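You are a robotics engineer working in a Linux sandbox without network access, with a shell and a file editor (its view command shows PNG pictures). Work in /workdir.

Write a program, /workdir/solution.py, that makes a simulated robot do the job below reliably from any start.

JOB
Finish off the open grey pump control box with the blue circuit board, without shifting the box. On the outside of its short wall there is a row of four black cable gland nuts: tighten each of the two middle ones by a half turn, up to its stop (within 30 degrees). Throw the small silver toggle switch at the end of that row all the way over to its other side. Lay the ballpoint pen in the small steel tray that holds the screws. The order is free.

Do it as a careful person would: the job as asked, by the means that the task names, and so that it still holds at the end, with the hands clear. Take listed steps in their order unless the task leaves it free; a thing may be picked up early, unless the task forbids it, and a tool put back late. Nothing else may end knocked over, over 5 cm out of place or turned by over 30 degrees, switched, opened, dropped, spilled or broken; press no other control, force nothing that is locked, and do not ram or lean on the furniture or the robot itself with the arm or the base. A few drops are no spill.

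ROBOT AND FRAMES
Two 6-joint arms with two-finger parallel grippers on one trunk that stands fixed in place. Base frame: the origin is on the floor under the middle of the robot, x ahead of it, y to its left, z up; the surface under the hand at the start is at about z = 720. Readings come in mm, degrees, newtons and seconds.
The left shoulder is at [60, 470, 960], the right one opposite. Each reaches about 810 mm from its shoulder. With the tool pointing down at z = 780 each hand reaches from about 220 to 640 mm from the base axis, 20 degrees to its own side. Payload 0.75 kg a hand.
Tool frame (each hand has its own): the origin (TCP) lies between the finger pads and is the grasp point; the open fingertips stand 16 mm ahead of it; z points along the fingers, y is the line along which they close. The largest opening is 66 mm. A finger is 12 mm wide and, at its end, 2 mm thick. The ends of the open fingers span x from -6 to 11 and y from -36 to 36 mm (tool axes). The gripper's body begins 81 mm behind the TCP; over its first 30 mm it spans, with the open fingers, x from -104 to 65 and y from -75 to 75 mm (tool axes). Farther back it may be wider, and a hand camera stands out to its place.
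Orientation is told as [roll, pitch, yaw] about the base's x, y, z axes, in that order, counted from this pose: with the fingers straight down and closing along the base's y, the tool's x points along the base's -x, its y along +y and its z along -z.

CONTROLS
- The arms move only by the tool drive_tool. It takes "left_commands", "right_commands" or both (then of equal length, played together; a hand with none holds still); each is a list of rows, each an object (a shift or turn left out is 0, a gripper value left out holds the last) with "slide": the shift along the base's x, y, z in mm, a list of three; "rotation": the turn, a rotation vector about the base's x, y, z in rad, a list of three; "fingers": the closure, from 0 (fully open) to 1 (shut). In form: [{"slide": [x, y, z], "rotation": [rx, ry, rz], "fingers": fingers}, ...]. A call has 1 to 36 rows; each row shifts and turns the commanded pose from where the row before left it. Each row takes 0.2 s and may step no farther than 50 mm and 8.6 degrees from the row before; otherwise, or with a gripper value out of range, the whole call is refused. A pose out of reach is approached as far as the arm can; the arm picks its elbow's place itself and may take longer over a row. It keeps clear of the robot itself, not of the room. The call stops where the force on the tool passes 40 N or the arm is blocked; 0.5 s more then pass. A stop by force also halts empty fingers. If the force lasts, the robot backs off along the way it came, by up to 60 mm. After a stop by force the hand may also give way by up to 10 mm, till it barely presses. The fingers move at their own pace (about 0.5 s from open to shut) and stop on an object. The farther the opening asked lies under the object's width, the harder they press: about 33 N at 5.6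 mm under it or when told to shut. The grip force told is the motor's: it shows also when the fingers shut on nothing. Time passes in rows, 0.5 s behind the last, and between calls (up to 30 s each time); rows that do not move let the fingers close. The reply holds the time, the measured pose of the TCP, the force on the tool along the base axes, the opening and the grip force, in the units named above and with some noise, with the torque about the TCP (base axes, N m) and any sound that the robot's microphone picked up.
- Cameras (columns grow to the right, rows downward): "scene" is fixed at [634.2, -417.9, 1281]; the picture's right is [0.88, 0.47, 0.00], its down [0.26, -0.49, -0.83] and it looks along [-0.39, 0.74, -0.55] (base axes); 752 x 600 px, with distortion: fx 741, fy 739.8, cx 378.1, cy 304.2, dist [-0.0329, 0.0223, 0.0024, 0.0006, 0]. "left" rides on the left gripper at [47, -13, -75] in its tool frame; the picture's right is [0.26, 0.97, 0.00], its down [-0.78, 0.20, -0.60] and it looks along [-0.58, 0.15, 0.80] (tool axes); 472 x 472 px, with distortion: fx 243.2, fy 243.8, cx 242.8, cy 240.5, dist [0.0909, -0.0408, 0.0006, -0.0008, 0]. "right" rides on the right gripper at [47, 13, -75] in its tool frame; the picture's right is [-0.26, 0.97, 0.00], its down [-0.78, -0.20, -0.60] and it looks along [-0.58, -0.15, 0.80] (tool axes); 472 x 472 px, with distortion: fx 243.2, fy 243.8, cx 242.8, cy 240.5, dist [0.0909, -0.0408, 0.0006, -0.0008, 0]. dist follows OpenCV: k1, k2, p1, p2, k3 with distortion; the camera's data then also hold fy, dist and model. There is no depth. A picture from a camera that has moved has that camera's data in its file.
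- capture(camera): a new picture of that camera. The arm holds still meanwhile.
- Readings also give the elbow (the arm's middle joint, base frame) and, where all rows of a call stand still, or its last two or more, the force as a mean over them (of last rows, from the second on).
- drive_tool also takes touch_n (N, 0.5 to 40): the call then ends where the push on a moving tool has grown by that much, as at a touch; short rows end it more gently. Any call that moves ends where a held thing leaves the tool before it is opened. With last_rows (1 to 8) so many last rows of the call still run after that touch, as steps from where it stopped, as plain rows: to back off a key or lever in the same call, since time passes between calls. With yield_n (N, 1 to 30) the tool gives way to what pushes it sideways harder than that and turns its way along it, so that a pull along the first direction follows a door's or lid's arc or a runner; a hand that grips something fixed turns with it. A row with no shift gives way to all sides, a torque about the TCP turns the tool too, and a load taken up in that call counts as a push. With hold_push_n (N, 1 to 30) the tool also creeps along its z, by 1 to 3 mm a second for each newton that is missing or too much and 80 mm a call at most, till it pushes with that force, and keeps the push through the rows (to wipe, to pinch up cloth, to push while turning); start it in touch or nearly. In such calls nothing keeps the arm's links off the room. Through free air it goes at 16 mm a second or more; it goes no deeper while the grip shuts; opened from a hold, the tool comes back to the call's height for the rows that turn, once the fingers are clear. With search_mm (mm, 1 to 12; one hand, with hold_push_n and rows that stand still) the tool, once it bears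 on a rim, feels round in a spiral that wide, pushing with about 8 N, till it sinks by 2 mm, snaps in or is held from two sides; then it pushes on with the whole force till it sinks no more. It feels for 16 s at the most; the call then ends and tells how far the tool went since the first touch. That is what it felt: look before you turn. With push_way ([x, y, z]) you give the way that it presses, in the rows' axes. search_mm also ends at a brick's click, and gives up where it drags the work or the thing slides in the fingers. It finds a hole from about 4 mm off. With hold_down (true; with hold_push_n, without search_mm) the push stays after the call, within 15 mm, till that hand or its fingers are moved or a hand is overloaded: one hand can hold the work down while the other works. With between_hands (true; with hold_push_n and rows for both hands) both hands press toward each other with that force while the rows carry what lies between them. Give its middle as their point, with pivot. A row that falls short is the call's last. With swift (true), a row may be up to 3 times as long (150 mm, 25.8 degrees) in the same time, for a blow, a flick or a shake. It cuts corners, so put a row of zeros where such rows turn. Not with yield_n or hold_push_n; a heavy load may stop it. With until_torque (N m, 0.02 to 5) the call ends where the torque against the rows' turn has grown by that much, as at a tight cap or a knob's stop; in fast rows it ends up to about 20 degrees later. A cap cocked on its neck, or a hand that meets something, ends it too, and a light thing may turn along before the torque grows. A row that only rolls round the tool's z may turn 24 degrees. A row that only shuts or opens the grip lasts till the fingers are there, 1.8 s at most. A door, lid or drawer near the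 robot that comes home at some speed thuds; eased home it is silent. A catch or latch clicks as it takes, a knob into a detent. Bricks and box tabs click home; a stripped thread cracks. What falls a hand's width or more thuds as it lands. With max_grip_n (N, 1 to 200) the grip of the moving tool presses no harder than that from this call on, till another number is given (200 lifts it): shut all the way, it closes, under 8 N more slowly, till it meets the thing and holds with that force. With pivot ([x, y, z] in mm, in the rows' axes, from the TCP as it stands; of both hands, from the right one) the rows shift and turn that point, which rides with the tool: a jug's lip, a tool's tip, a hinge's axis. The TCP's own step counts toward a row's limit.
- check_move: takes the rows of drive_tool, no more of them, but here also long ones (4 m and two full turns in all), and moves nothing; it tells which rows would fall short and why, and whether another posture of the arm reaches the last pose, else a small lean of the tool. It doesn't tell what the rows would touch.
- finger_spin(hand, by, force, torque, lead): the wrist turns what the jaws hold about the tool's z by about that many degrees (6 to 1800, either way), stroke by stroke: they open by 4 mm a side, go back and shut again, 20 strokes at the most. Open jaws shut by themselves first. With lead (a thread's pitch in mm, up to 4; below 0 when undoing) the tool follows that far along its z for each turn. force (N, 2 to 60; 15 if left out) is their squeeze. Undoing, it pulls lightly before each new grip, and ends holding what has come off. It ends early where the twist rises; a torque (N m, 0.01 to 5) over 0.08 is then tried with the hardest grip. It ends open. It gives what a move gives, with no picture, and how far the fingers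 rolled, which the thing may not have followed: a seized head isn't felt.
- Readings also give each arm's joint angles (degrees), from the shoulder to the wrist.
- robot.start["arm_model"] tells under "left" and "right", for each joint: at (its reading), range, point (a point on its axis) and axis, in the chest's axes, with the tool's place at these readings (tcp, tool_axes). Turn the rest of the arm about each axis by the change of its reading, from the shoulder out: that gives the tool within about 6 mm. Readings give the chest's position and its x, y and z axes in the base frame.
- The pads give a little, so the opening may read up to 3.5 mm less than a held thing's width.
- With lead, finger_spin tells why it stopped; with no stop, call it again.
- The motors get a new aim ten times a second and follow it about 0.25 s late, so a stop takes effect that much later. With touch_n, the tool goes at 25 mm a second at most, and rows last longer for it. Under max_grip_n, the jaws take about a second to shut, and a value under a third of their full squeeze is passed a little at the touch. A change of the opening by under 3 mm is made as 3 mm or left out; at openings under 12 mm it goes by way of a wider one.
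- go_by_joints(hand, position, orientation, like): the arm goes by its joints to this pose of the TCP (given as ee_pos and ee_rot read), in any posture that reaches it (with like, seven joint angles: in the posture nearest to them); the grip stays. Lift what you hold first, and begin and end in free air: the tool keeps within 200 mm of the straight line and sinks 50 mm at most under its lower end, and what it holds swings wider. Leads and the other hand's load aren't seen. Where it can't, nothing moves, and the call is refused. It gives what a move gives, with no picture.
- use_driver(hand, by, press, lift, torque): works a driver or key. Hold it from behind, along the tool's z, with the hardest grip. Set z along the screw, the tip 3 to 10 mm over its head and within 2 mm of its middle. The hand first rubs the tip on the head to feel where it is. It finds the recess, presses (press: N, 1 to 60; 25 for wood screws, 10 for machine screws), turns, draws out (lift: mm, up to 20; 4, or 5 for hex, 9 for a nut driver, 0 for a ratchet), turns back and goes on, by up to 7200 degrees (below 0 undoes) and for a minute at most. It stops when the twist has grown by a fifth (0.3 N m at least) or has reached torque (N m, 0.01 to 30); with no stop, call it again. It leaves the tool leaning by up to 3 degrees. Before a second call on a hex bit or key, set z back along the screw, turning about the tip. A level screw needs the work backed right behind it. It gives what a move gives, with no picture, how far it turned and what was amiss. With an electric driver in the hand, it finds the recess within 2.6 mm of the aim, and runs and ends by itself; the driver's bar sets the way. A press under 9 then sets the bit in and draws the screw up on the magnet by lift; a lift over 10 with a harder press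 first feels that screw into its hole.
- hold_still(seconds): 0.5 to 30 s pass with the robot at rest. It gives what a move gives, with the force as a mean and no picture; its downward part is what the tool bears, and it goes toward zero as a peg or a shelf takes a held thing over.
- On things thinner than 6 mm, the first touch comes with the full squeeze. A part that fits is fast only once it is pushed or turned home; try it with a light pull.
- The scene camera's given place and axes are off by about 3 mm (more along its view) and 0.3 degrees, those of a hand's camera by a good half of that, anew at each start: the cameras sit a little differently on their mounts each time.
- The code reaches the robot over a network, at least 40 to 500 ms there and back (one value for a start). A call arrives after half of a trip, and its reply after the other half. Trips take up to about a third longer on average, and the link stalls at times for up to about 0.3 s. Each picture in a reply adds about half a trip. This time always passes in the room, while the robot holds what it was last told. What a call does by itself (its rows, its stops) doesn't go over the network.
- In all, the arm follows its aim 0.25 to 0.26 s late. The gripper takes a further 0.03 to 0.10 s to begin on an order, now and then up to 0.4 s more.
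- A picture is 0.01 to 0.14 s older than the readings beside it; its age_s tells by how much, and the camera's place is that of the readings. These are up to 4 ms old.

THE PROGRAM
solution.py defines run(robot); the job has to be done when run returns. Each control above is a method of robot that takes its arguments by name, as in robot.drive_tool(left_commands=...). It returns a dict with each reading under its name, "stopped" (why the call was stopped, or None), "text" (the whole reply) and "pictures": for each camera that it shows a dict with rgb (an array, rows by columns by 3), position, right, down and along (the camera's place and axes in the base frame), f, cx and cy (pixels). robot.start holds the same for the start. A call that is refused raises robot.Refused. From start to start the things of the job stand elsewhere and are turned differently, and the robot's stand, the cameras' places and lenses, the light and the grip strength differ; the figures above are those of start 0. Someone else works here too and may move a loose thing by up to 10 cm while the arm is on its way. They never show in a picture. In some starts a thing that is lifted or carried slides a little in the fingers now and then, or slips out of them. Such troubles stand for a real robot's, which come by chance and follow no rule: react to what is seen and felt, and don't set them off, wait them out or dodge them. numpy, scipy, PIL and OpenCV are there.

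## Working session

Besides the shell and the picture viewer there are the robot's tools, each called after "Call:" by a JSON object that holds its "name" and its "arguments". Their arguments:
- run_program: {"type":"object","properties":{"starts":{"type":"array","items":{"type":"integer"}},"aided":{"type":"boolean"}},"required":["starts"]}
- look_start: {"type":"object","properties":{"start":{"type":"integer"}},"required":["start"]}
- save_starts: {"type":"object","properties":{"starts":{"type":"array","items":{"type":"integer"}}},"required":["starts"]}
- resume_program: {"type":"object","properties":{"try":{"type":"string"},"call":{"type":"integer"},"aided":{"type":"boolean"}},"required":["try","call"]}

Start 0 reads:
time_s: 0.0
left_ee_pos: [330.3, 256.5, 1059.5]
left_ee_rot: [0.3, 0.5, 0.0]
left_ft_force: [1.1, -0.5, -0.6]
left_wrist_torque: [0.03, -0.04, 0.0]
left_gripper_width: 65.9
left_grasp_force: 0.1
left_joint angles: [38.3, -2.4, 0.0, 93.0, 0.1, 90.1, 38.2]
left_elbow: [97.0, 441.0, 1261.9]
right_ee_pos: [285.6, -52.1, 1042.6]
right_ee_rot: [-0.6, 0.2, 0.0]
right_ft_force: [-0.9, -1.0, -0.1]
right_wrist_torque: [0.02, 0.01, 0.0]
right_gripper_width: 65.9
right_grasp_force: 0.1
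right_joint angles: [61.7, 24.6, 0.0, 58.7, -0.1, 97.3, 61.6]
right_elbow: [145.2, -311.9, 1207.9]
chest position: [0.0, 0.1, 960.1]
chest axes: [[1.0, 0.0, 0.0], [0.0, 1.0, 0.0], [0.0, 0.0, 1.0]]
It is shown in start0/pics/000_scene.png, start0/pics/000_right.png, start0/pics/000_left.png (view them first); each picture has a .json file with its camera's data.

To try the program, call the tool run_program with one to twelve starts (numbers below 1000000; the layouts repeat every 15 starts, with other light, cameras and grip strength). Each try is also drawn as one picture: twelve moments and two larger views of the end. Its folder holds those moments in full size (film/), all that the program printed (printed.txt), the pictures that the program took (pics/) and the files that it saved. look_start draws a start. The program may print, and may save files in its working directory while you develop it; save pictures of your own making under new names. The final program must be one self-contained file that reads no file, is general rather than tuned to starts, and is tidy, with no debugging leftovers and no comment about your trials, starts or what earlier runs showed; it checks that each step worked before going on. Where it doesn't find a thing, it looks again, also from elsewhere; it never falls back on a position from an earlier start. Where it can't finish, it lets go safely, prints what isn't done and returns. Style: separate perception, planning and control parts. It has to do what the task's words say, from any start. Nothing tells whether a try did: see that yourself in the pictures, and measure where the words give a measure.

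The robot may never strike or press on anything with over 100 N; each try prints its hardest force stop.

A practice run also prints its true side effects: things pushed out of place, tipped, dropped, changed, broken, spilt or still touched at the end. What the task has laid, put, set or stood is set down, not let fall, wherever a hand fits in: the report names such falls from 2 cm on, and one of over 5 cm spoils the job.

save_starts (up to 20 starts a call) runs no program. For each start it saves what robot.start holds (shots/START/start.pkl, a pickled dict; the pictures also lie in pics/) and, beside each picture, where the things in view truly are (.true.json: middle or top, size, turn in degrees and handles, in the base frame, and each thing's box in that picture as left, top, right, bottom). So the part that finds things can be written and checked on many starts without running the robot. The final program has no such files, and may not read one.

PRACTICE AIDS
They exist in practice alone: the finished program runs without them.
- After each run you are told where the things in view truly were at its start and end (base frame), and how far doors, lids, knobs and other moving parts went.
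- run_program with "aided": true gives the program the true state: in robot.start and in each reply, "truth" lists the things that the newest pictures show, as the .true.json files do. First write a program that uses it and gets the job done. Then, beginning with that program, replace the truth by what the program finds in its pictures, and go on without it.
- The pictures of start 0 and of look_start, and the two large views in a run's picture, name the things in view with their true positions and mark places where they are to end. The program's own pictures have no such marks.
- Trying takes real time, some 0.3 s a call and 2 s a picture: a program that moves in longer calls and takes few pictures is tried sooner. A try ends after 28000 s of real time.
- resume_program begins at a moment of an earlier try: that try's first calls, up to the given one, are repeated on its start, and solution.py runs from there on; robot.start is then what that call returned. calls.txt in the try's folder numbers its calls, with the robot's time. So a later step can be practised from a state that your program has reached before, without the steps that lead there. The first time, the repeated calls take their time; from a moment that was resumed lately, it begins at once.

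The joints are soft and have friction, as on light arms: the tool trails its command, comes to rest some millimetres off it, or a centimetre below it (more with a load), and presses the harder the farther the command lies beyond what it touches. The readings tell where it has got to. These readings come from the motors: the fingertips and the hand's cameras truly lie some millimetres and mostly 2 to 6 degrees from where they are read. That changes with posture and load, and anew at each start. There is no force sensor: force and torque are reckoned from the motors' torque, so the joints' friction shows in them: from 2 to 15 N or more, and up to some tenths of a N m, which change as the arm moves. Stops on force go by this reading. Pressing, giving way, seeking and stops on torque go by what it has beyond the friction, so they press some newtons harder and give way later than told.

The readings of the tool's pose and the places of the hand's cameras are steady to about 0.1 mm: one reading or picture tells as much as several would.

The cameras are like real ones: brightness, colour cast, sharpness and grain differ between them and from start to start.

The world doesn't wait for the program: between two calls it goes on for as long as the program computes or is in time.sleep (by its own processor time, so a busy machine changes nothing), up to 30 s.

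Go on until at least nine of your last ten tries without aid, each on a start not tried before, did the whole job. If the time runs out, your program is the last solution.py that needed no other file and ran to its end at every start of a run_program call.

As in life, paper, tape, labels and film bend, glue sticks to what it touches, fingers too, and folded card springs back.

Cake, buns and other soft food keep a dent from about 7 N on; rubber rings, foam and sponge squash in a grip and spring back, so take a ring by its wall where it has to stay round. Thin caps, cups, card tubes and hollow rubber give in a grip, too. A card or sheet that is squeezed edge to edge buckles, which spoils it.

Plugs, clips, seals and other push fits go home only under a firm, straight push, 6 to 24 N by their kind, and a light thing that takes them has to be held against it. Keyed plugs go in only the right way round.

```bash
cd /workdir; ls -laR . | head -60; cat start0/pics/*.json; nproc; free -g; python3 -c "import cv2, numpy, scipy; print(cv2.__version__, numpy.__version__, scipy.__version__)"; python3 --version
```

```text
.:
total 16
drwxr-xr-x  4 agent agent 4096 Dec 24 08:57 .
drwxr-xr-x 22 root  root  4096 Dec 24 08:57 ..
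drwxr-xr-x  2 agent agent 4096 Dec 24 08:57 pics
drwxr-xr-x  3 agent agent 4096 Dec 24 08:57 start0

./pics:
total 8
drwxr-xr-x 2 agent agent 4096 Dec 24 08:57 .
drwxr-xr-x 4 agent agent 4096 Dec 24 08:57 ..

./start0:
total 12
drwxr-xr-x 3 agent agent 4096 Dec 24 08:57 .
drwxr-xr-x 4 agent agent 4096 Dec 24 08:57 ..
drwxr-xr-x 2 agent agent 4096 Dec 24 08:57 pics

./start0/pics:
total 1352
drwxr-xr-x 2 agent agent   4096 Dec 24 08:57 .
drwxr-xr-x 3 agent agent   4096 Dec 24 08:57 ..
-rw-r--r-- 1 agent agent    273 Jan  1  1970 000_left.json
-rw-r--r-- 1 agent agent 331745 Jan  1  1970 000_left.png
-rw-r--r-- 1 agent agent    277 Jan  1  1970 000_right.json
-rw-r--r-- 1 agent agent 357906 Jan  1  1970 000_right.png
-rw-r--r-- 1 agent agent    274 Jan  1  1970 000_scene.json
-rw-r--r-- 1 agent agent 668035 Jan  1  1970 000_scene.png
{"position": [284.8, 243.4, 1134.4], "right": [-0.2564, 0.9665, 0.007], "down": [0.7813, 0.203, 0.5902], "along": [0.5691, 0.1568, -0.8071], "f": 243.2, "cx": 242.8, "cy": 240.5, "fy": 243.8, "dist": [0.0909, -0.0408, 0.0006, -0.0008, 0], "model": "radial", "age_s": 0.041}{"position": [238.8, -39.7, 1118.6], "right": [0.2545, 0.9669, -0.0128], "down": [0.7781, -0.1969, 0.5965], "along": [0.5744, -0.1618, -0.8025], "f": 243.2, "cx": 242.8, "cy": 240.5, "fy": 243.8, "dist": [0.0909, -0.0408, 0.0006, -0.0008, 0], "model": "radial", "age_s": 0.045}{"position": [634.2, -417.9, 1281.0], "right": [0.8844, 0.4668, 0.0], "down": [0.2583, -0.4895, -0.8329], "along": [-0.3888, 0.7366, -0.5535], "f": 741.0, "cx": 378.1, "cy": 304.2, "fy": 739.8, "dist": [-0.0329, 0.0223, 0.0024, 0.0006, 0], "model": "radial", "age_s": 0.107}2
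               total        used        free      shared  buff/cache   available
Mem:               3           0           3           0           0           3
Swap:              0           0           0
4.12.0 2.3.5 1.16.1
Python 3.13.15
```

View /workdir/start0/pics/000_scene.png

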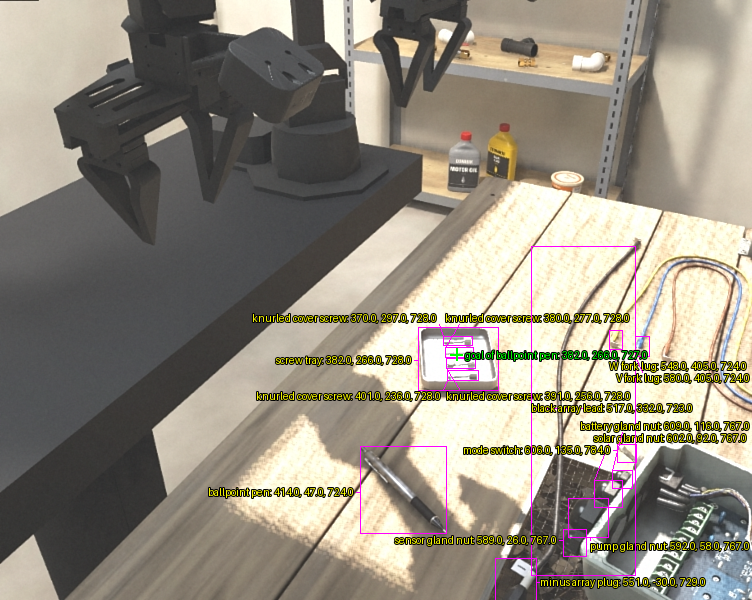

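View /workdir/start0/pics/000_right.png

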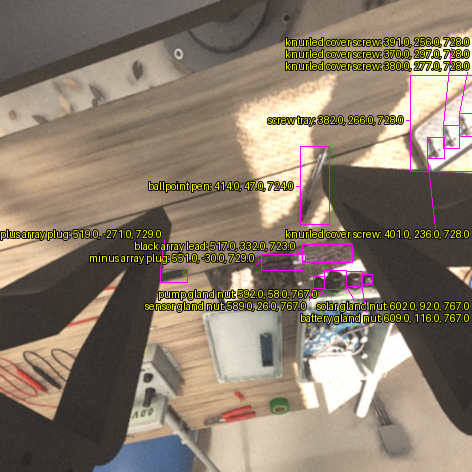

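View /workdir/start0/pics/000_left.png

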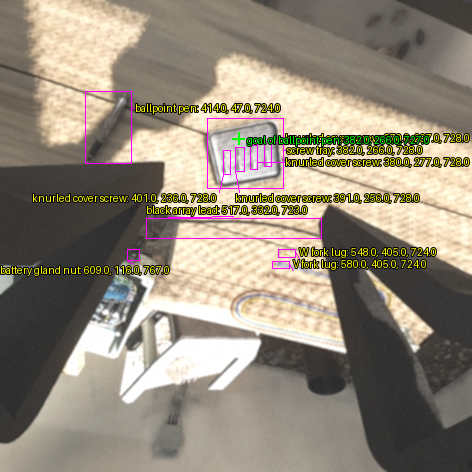

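Call:
{"name": "save_starts", "arguments": {"starts": [0,1,2,3,4,5,6,7,8,9,10,11,12,13,14]}}

```text
shots/0: start.pkl, pics/000_scene.true.json, pics/000_right.true.json, pics/000_left.true.json
shots/1: start.pkl, pics/000_scene.true.json, pics/000_right.true.json, pics/000_left.true.json
shots/2: start.pkl, pics/000_scene.true.json, pics/000_right.true.json, pics/000_left.true.json
shots/3: start.pkl, pics/000_scene.true.json, pics/000_right.true.json, pics/000_left.true.json
shots/4: start.pkl, pics/000_scene.true.json, pics/000_right.true.json, pics/000_left.true.json
shots/5: start.pkl, pics/000_scene.true.json, pics/000_right.true.json, pics/000_left.true.json
shots/6: start.pkl, pics/000_scene.true.json, pics/000_right.true.json, pics/000_left.true.json
shots/7: start.pkl, pics/000_scene.true.json, pics/000_right.true.json, pics/000_left.true.json
shots/8: start.pkl, pics/000_scene.true.json, pics/000_right.true.json, pics/000_left.true.json
shots/9: start.pkl, pics/000_scene.true.json, pics/000_right.true.json, pics/000_left.true.json
shots/10: start.pkl, pics/000_scene.true.json, pics/000_right.true.json, pics/000_left.true.json
shots/11: start.pkl, pics/000_scene.true.json, pics/000_right.true.json, pics/000_left.true.json
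shots/12: start.pkl, pics/000_scene.true.json, pics/000_right.true.json, pics/000_left.true.json
shots/13: start.pkl, pics/000_scene.true.json, pics/000_right.true.json, pics/000_left.true.json
shots/14: start.pkl, pics/000_scene.true.json, pics/000_right.true.json, pics/000_left.true.json
```

```bash
cd /workdir; ls shots/0 shots/0/pics; cat shots/0/pics/000_scene.true.json; echo; cat shots/0/pics/000_right.true.json; echo; python3 -c "
import pickle
d=pickle.load(open('shots/0/start.pkl','rb'))
for k,v in d.items():
    if k=='pictures':
        for c,p in v.items(): print(c,{a:(b if a!='rgb' else b.shape) for a,b in p.items()})
    else: print(k,':',v)
"
```

```text
shots/0:
pics
start.pkl

shots/0/pics:
000_left.json
000_left.png
000_left.true.json
000_right.json
000_right.png
000_right.true.json
000_scene.json
000_scene.png
000_scene.true.json
{"time_s": 0.0, "things": [{"name": "ballpoint pen", "centre": [414.0, 47.0, 724.0], "size": [138.0, 12.0, 10.0], "yaw": 154.0, "tilt": 22, "foot_top_z": [717.0, 731.0], "box": [360, 446, 446, 533]}, {"name": "screw tray", "centre": [382.0, 266.0, 728.0], "size": [90.0, 110.0, 16.0], "yaw": 27.0, "tilt": 0, "foot_top_z": [720.0, 736.0], "box": [418, 327, 498, 390]}, {"name": "pump gland nut", "centre": [592.0, 58.0, 767.0], "handles": [[595.0, 57.0, 767.0]], "moves": "turns", "axis": [0.98, -0.21, 0.0], "pivot": [612.0, 53.0, 767.0], "now": 0.0, "shut_open": [0.0, 180.0], "box": [568, 498, 608, 537]}, {"name": "solar gland nut", "centre": [602.0, 92.0, 767.0], "handles": [[604.0, 92.0, 767.0]], "moves": "turns", "axis": [0.98, -0.21, 0.0], "pivot": [619.0, 88.0, 767.0], "now": 0.0, "shut_open": [0.0, 180.0], "box": [594, 480, 622, 507]}, {"name": "mode switch", "centre": [606.0, 135.0, 784.0], "handles": [[602.0, 136.0, 786.0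]], "moves": "turns", "axis": [-0.21, -0.98, 0.0], "pivot": [618.0, 132.0, 778.0], "now": -25.0, "shut_open": [-25.0, 25.0], "box": [617, 444, 636, 462]}, {"name": "knurled cover screw", "centre": [380.0, 277.0, 728.0], "size": [11.0, 11.0, 35.0], "yaw": 76.0, "tilt": 82, "foot_top_z": [720.0, 737.0], "box": [445, 347, 473, 357]}, {"name": "knurled cover screw", "centre": [370.0, 297.0, 728.0], "size": [11.0, 11.0, 35.0], "yaw": 76.0, "tilt": 82, "foot_top_z": [720.0, 737.0], "box": [443, 336, 472, 345]}, {"name": "knurled cover screw", "centre": [391.0, 256.0, 728.0], "size": [11.0, 11.0, 35.0], "yaw": 76.0, "tilt": 82, "foot_top_z": [720.0, 737.0], "box": [446, 358, 475, 368]}, {"name": "knurled cover screw", "centre": [401.0, 236.0, 728.0], "size": [11.0, 11.0, 35.0], "yaw": 76.0, "tilt": 82, "foot_top_z": [720.0, 737.0], "box": [447, 370, 478, 380]}, {"name": "black array lead", "centre": [517.0, 332.0, 723.0], "corners": [[561.0, 8.0, 728.0], [515.0, 660.0, 724.0], [515.0, 660.0, 724.0], [561.0, 8.0, 728.0]], "top_z": 728.0, "box": [531, 246, 635, 575]}, {"name": "minus array plug", "centre": [551.0, -30.0, 729.0], "size": [26.0, 17.0, 90.0], "yaw": 171.0, "tilt": 90, "foot_top_z": [719.0, 738.0], "box": [495, 558, 536, 612]}, {"name": "sensor gland nut", "centre": [589.0, 26.0, 767.0], "handles": [[591.0, 26.0, 767.0]], "moves": "turns", "axis": [0.98, -0.21, 0.0], "pivot": [605.0, 23.0, 767.0], "now": 0.0, "shut_open": [0.0, 180.0], "box": [563, 529, 586, 556]}, {"name": "W fork lug", "centre": [548.0, 405.0, 724.0], "size": [7.0, 17.0, 30.0], "yaw": -33.0, "tilt": 90, "foot_top_z": [720.0, 727.0], "box": [609, 330, 622, 349]}, {"name": "battery gland nut", "centre": [609.0, 116.0, 767.0], "handles": [[611.0, 115.0, 767.0]], "moves": "turns", "axis": [0.98, -0.21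, 0.0], "pivot": [624.0, 113.0, 767.0], "now": 0.0, "shut_open": [0.0, 180.0], "box": [612, 470, 632, 488]}, {"name": "V fork lug", "centre": [580.0, 405.0, 724.0], "size": [7.0, 17.0, 30.0], "yaw": -27.0, "tilt": 90, "foot_top_z": [720.0, 727.0], "box": [635, 336, 649, 356]}, {"name": "plus array plug", "centre": [519.0, -271.0, 729.0], "size": [26.0, 17.0, 90.0], "yaw": 0.0, "tilt": 90, "foot_top_z": [719.0, 738.0]}]}
{"time_s": 0.0, "things": [{"name": "ballpoint pen", "centre": [414.0, 47.0, 724.0], "size": [138.0, 12.0, 10.0], "yaw": 154.0, "tilt": 22, "foot_top_z": [717.0, 731.0], "box": [300, 146, 329, 224]}, {"name": "screw tray", "centre": [382.0, 266.0, 728.0], "size": [90.0, 110.0, 16.0], "yaw": 27.0, "tilt": 0, "foot_top_z": [720.0, 736.0], "box": [410, 75, 490, 171]}, {"name": "pump gland nut", "centre": [592.0, 58.0, 767.0], "handles": [[595.0, 57.0, 767.0]], "moves": "turns", "axis": [0.98, -0.21, 0.0], "pivot": [612.0, 53.0, 767.0], "now": 0.0, "shut_open": [0.0, 180.0], "box": [324, 270, 346, 289]}, {"name": "solar gland nut", "centre": [602.0, 92.0, 767.0], "handles": [[604.0, 92.0, 767.0]], "moves": "turns", "axis": [0.98, -0.21, 0.0], "pivot": [619.0, 88.0, 767.0], "now": 0.0, "shut_open": [0.0, 180.0], "box": [346, 271, 362, 286]}, {"name": "mode switch", "centre": [606.0, 135.0, 784.0], "handles": [[602.0, 136.0, 786.0]], "moves": "turns", "axis": [-0.21, -0.98, 0.0], "pivot": [618.0, 132.0, 778.0], "now": -25.0, "shut_open": [-25.0, 25.0]}, {"name": "knurled cover screw", "centre": [380.0, 277.0, 728.0], "size": [11.0, 11.0, 35.0], "yaw": 76.0, "tilt": 82, "foot_top_z": [720.0, 737.0], "box": [459, 113, 475, 136]}, {"name": "knurled cover screw", "centre": [370.0, 297.0, 728.0], "size": [11.0, 11.0, 35.0], "yaw": 76.0, "tilt": 82, "foot_top_z": [720.0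, 737.0], "box": [475, 100, 490, 125]}, {"name": "knurled cover screw", "centre": [391.0, 256.0, 728.0], "size": [11.0, 11.0, 35.0], "yaw": 76.0, "tilt": 82, "foot_top_z": [720.0, 737.0], "box": [443, 125, 459, 148]}, {"name": "knurled cover screw", "centre": [401.0, 236.0, 728.0], "size": [11.0, 11.0, 35.0], "yaw": 76.0, "tilt": 82, "foot_top_z": [720.0, 737.0], "box": [427, 137, 444, 158]}, {"name": "black array lead", "centre": [517.0, 332.0, 723.0], "corners": [[561.0, 8.0, 728.0], [515.0, 660.0, 724.0], [515.0, 660.0, 724.0], [561.0, 8.0, 728.0]], "top_z": 728.0, "box": [302, 244, 352, 262]}, {"name": "minus array plug", "centre": [551.0, -30.0, 729.0], "size": [26.0, 17.0, 90.0], "yaw": 171.0, "tilt": 90, "foot_top_z": [719.0, 738.0], "box": [261, 254, 305, 270]}, {"name": "sensor gland nut", "centre": [589.0, 26.0, 767.0], "handles": [[591.0, 26.0, 767.0]], "moves": "turns", "axis": [0.98, -0.21, 0.0], "pivot": [605.0, 23.0, 767.0], "now": 0.0, "shut_open": [0.0, 180.0], "box": [313, 276, 324, 288]}, {"name": "W fork lug", "centre": [548.0, 405.0, 724.0], "size": [7.0, 17.0, 30.0], "yaw": -33.0, "tilt": 90, "foot_top_z": [720.0, 727.0]}, {"name": "battery gland nut", "centre": [609.0, 116.0, 767.0], "handles": [[611.0, 115.0, 767.0]], "moves": "turns", "axis": [0.98, -0.21, 0.0], "pivot": [624.0, 113.0, 767.0], "now": 0.0, "shut_open": [0.0, 180.0], "box": [361, 274, 372, 284]}, {"name": "V fork lug", "centre": [580.0, 405.0, 724.0], "size": [7.0, 17.0, 30.0], "yaw": -27.0, "tilt": 90, "foot_top_z": [720.0, 727.0]}, {"name": "plus array plug", "centre": [519.0, -271.0, 729.0], "size": [26.0, 17.0, 90.0], "yaw": 0.0, "tilt": 90, "foot_top_z": [719.0, 738.0], "box": [160, 269, 187, 282]}]}
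stopped : None
text : time_s: 0.0
left_ee_pos: [330.3, 256.5, 1059.5]
left_ee_rot: [0.3, 0.5, 0.0]
left_ft_force: [1.1, -0.5, -0.6]
left_wrist_torque: [0.03, -0.04, 0.0]
left_gripper_width: 65.9
left_grasp_force: 0.1
left_joint angles: [38.3, -2.4, 0.0, 93.0, 0.1, 90.1, 38.2]
left_elbow: [97.0, 441.0, 1261.9]
right_ee_pos: [285.6, -52.1, 1042.6]
right_ee_rot: [-0.6, 0.2, 0.0]
right_ft_force: [-0.9, -1.0, -0.1]
right_wrist_torque: [0.02, 0.01, 0.0]
right_gripper_width: 65.9
right_grasp_force: 0.1
right_joint angles: [61.7, 24.6, 0.0, 58.7, -0.1, 97.3, 61.6]
right_elbow: [145.2, -311.9, 1207.9]
chest position: [0.0, 0.1, 960.1]
chest axes: [[1.0, 0.0, 0.0], [0.0, 1.0, 0.0], [0.0, 0.0, 1.0]]
time_s : 0.0
left_ee_pos : [330.3, 256.5, 1059.5]
left_ee_rot : [0.3, 0.5, 0.0]
left_ft_force : [1.1, -0.5, -0.6]
left_wrist_torque : [0.03, -0.04, 0.0]
left_gripper_width : 65.9
left_grasp_force : 0.1
left_joint angles : [38.3, -2.4, 0.0, 93.0, 0.1, 90.1, 38.2]
left_elbow : [97.0, 441.0, 1261.9]
right_ee_pos : [285.6, -52.1, 1042.6]
right_ee_rot : [-0.6, 0.2, 0.0]
right_ft_force : [-0.9, -1.0, -0.1]
right_wrist_torque : [0.02, 0.01, 0.0]
right_gripper_width : 65.9
right_grasp_force : 0.1
right_joint angles : [61.7, 24.6, 0.0, 58.7, -0.1, 97.3, 61.6]
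right_elbow : [145.2, -311.9, 1207.9]
chest position : [0.0, 0.1, 960.1]
chest axes : [[1.0, 0.0, 0.0], [0.0, 1.0, 0.0], [0.0, 0.0, 1.0]]
scene {'position': array([ 634.2, -417.9, 1281. ]), 'right': array([0.8844, 0.4668, 0.    ]), 'down': array([ 0.2583, -0.4895, -0.8329]), 'along': array([-0.3888,  0.7366, -0.5535]), 'f': 741.0, 'cx': 378.1, 'cy': 304.2, 'fy': 739.8, 'dist': array([-0.0329,  0.0223,  0.0024,  0.0006,  0.    ]), 'model': 'radial', 'age_s': 0.107, 'rgb': (600, 752, 3)}
right {'position': array([ 238.8,  -39.7, 1118.6]), 'right': array([ 0.2545,  0.9669, -0.0128]), 'down': array([ 0.7781, -0.1969,  0.5965]), 'along': array([ 0.5744, -0.1618, -0.8025]), 'f': 243.2, 'cx': 242.8, 'cy': 240.5, 'fy': 243.8, 'dist': array([ 0.0909, -0.0408,  0.0006, -0.0008,  0.    ]), 'model': 'radial', 'age_s': 0.045, 'rgb': (472, 472, 3)}
left {'position': array([ 284.8,  243.4, 1134.4]), 'right': array([-0.2564,  0.9665,  0.007 ]), 'down': array([0.7813, 0.203 , 0.5902]), 'along': array([ 0.5691,  0.1568, -0.8071]), 'f': 243.2, 'cx': 242.8, 'cy': 240.5, 'fy': 243.8, 'dist': array([ 0.0909, -0.0408,  0.0006, -0.0008,  0.    ]), 'model': 'radial', 'age_s': 0.041, 'rgb': (472, 472, 3)}
arm_model : {'left': {'at': [38.28, -2.42, 0.0, 93.01, 0.09, 90.06, 38.2], 'range': [[-175.0, 175.0], [-104.0, 70.0], [0.0, 0.0], [2.0, 178.0], [-175.0, 175.0], [-105.0, 126.0], [-175.0, 175.0]], 'point': [[60.0, 470.0, -48.0], [60.0, 470.0, 0.0], [60.0, 470.0, 0.0], [96.8, 441.0, 302.2], [253.8, 317.1, 300.2], [332.3, 255.1, 299.1], [331.2, 255.7, 194.4]], 'axis': [[0.0, 0.0, -1.0], [0.6195, 0.785, 0.0], [0.0, 0.0, 0.0], [0.6195, 0.785, 0.0], [-0.7849, 0.6195, 0.0104], [0.6195, 0.785, -0.0016], [0.01, -0.0059, 0.9999]], 'slides': [False, False, False, False, False, False, False], 'tcp': [330.3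, 256.3, 99.4], 'tool_axes': [[-1.0, 0.0005, 0.0092], [0.0006, 1.0, 0.0059], [-0.0092, 0.0059, -0.9999]]}, 'right': {'at': [61.69, 24.64, 0.0, 58.74, -0.1, 97.3, 61.6], 'range': [[-175.0, 175.0], [-104.0, 70.0], [0.0, 0.0], [2.0, 178.0], [-175.0, 175.0], [-105.0, 126.0], [-175.0, 175.0]], 'point': [[60.0, -470.0, -48.1], [60.0, -470.0, 0.0], [60.0, -470.0, 0.0], [145.0, -312.2, 247.9], [239.2, -137.3, 270.9], [286.3, -49.9, 282.5], [285.9, -51.1, 177.7]], 'axis': [[0.0, 0.0, 1.0], [-0.8804, 0.4743, 0.0], [0.0, 0.0, 0.0], [-0.8804, 0.4743, 0.0], [0.4711, 0.8745, 0.1153], [-0.8803, 0.4745, -0.0017], [-0.0041, -0.0111, -0.9999]], 'slides': [False, False, False, False, False, False, False], 'tcp': [285.6, -52.1, 82.7], 'tool_axes': [[-1.0, -0.0005, 0.0033], [-0.0005, 0.9999, -0.0111], [-0.0033, -0.0111, -0.9999]]}}
```

```bash
cd /workdir; mkdir -p v; python3 -c "
import pickle, numpy as np, cv2
ims=[]
for i in range(15):
    d=pickle.load(open(f'shots/{i}/start.pkl','rb'))
    im=d['pictures']['scene']['rgb'][:,:,::-1].copy()
    print(im.shape)
    im=cv2.resize(im,(752,600))
    cv2.putText(im,str(i),(10,40),0,1.2,(0,0,255),3)
    ims.append(im)
ims.append(ims[0]*0)
for k in range(4):
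    a=ims[4*k:4*k+4]
    cv2.imwrite(f'v/scenes{k}.png',np.vstack([np.hstack(a[:2]),np.hstack(a[2:])]))
"
```

```text
(600, 752, 3)
(600, 752, 3)
(600, 752, 3)
(600, 752, 3)
(600, 752, 3)
(600, 752, 3)
(600, 752, 3)
(600, 752, 3)
(600, 752, 3)
(600, 752, 3)
(600, 752, 3)
(600, 752, 3)
(600, 752, 3)
(600, 752, 3)
(600, 752, 3)
```

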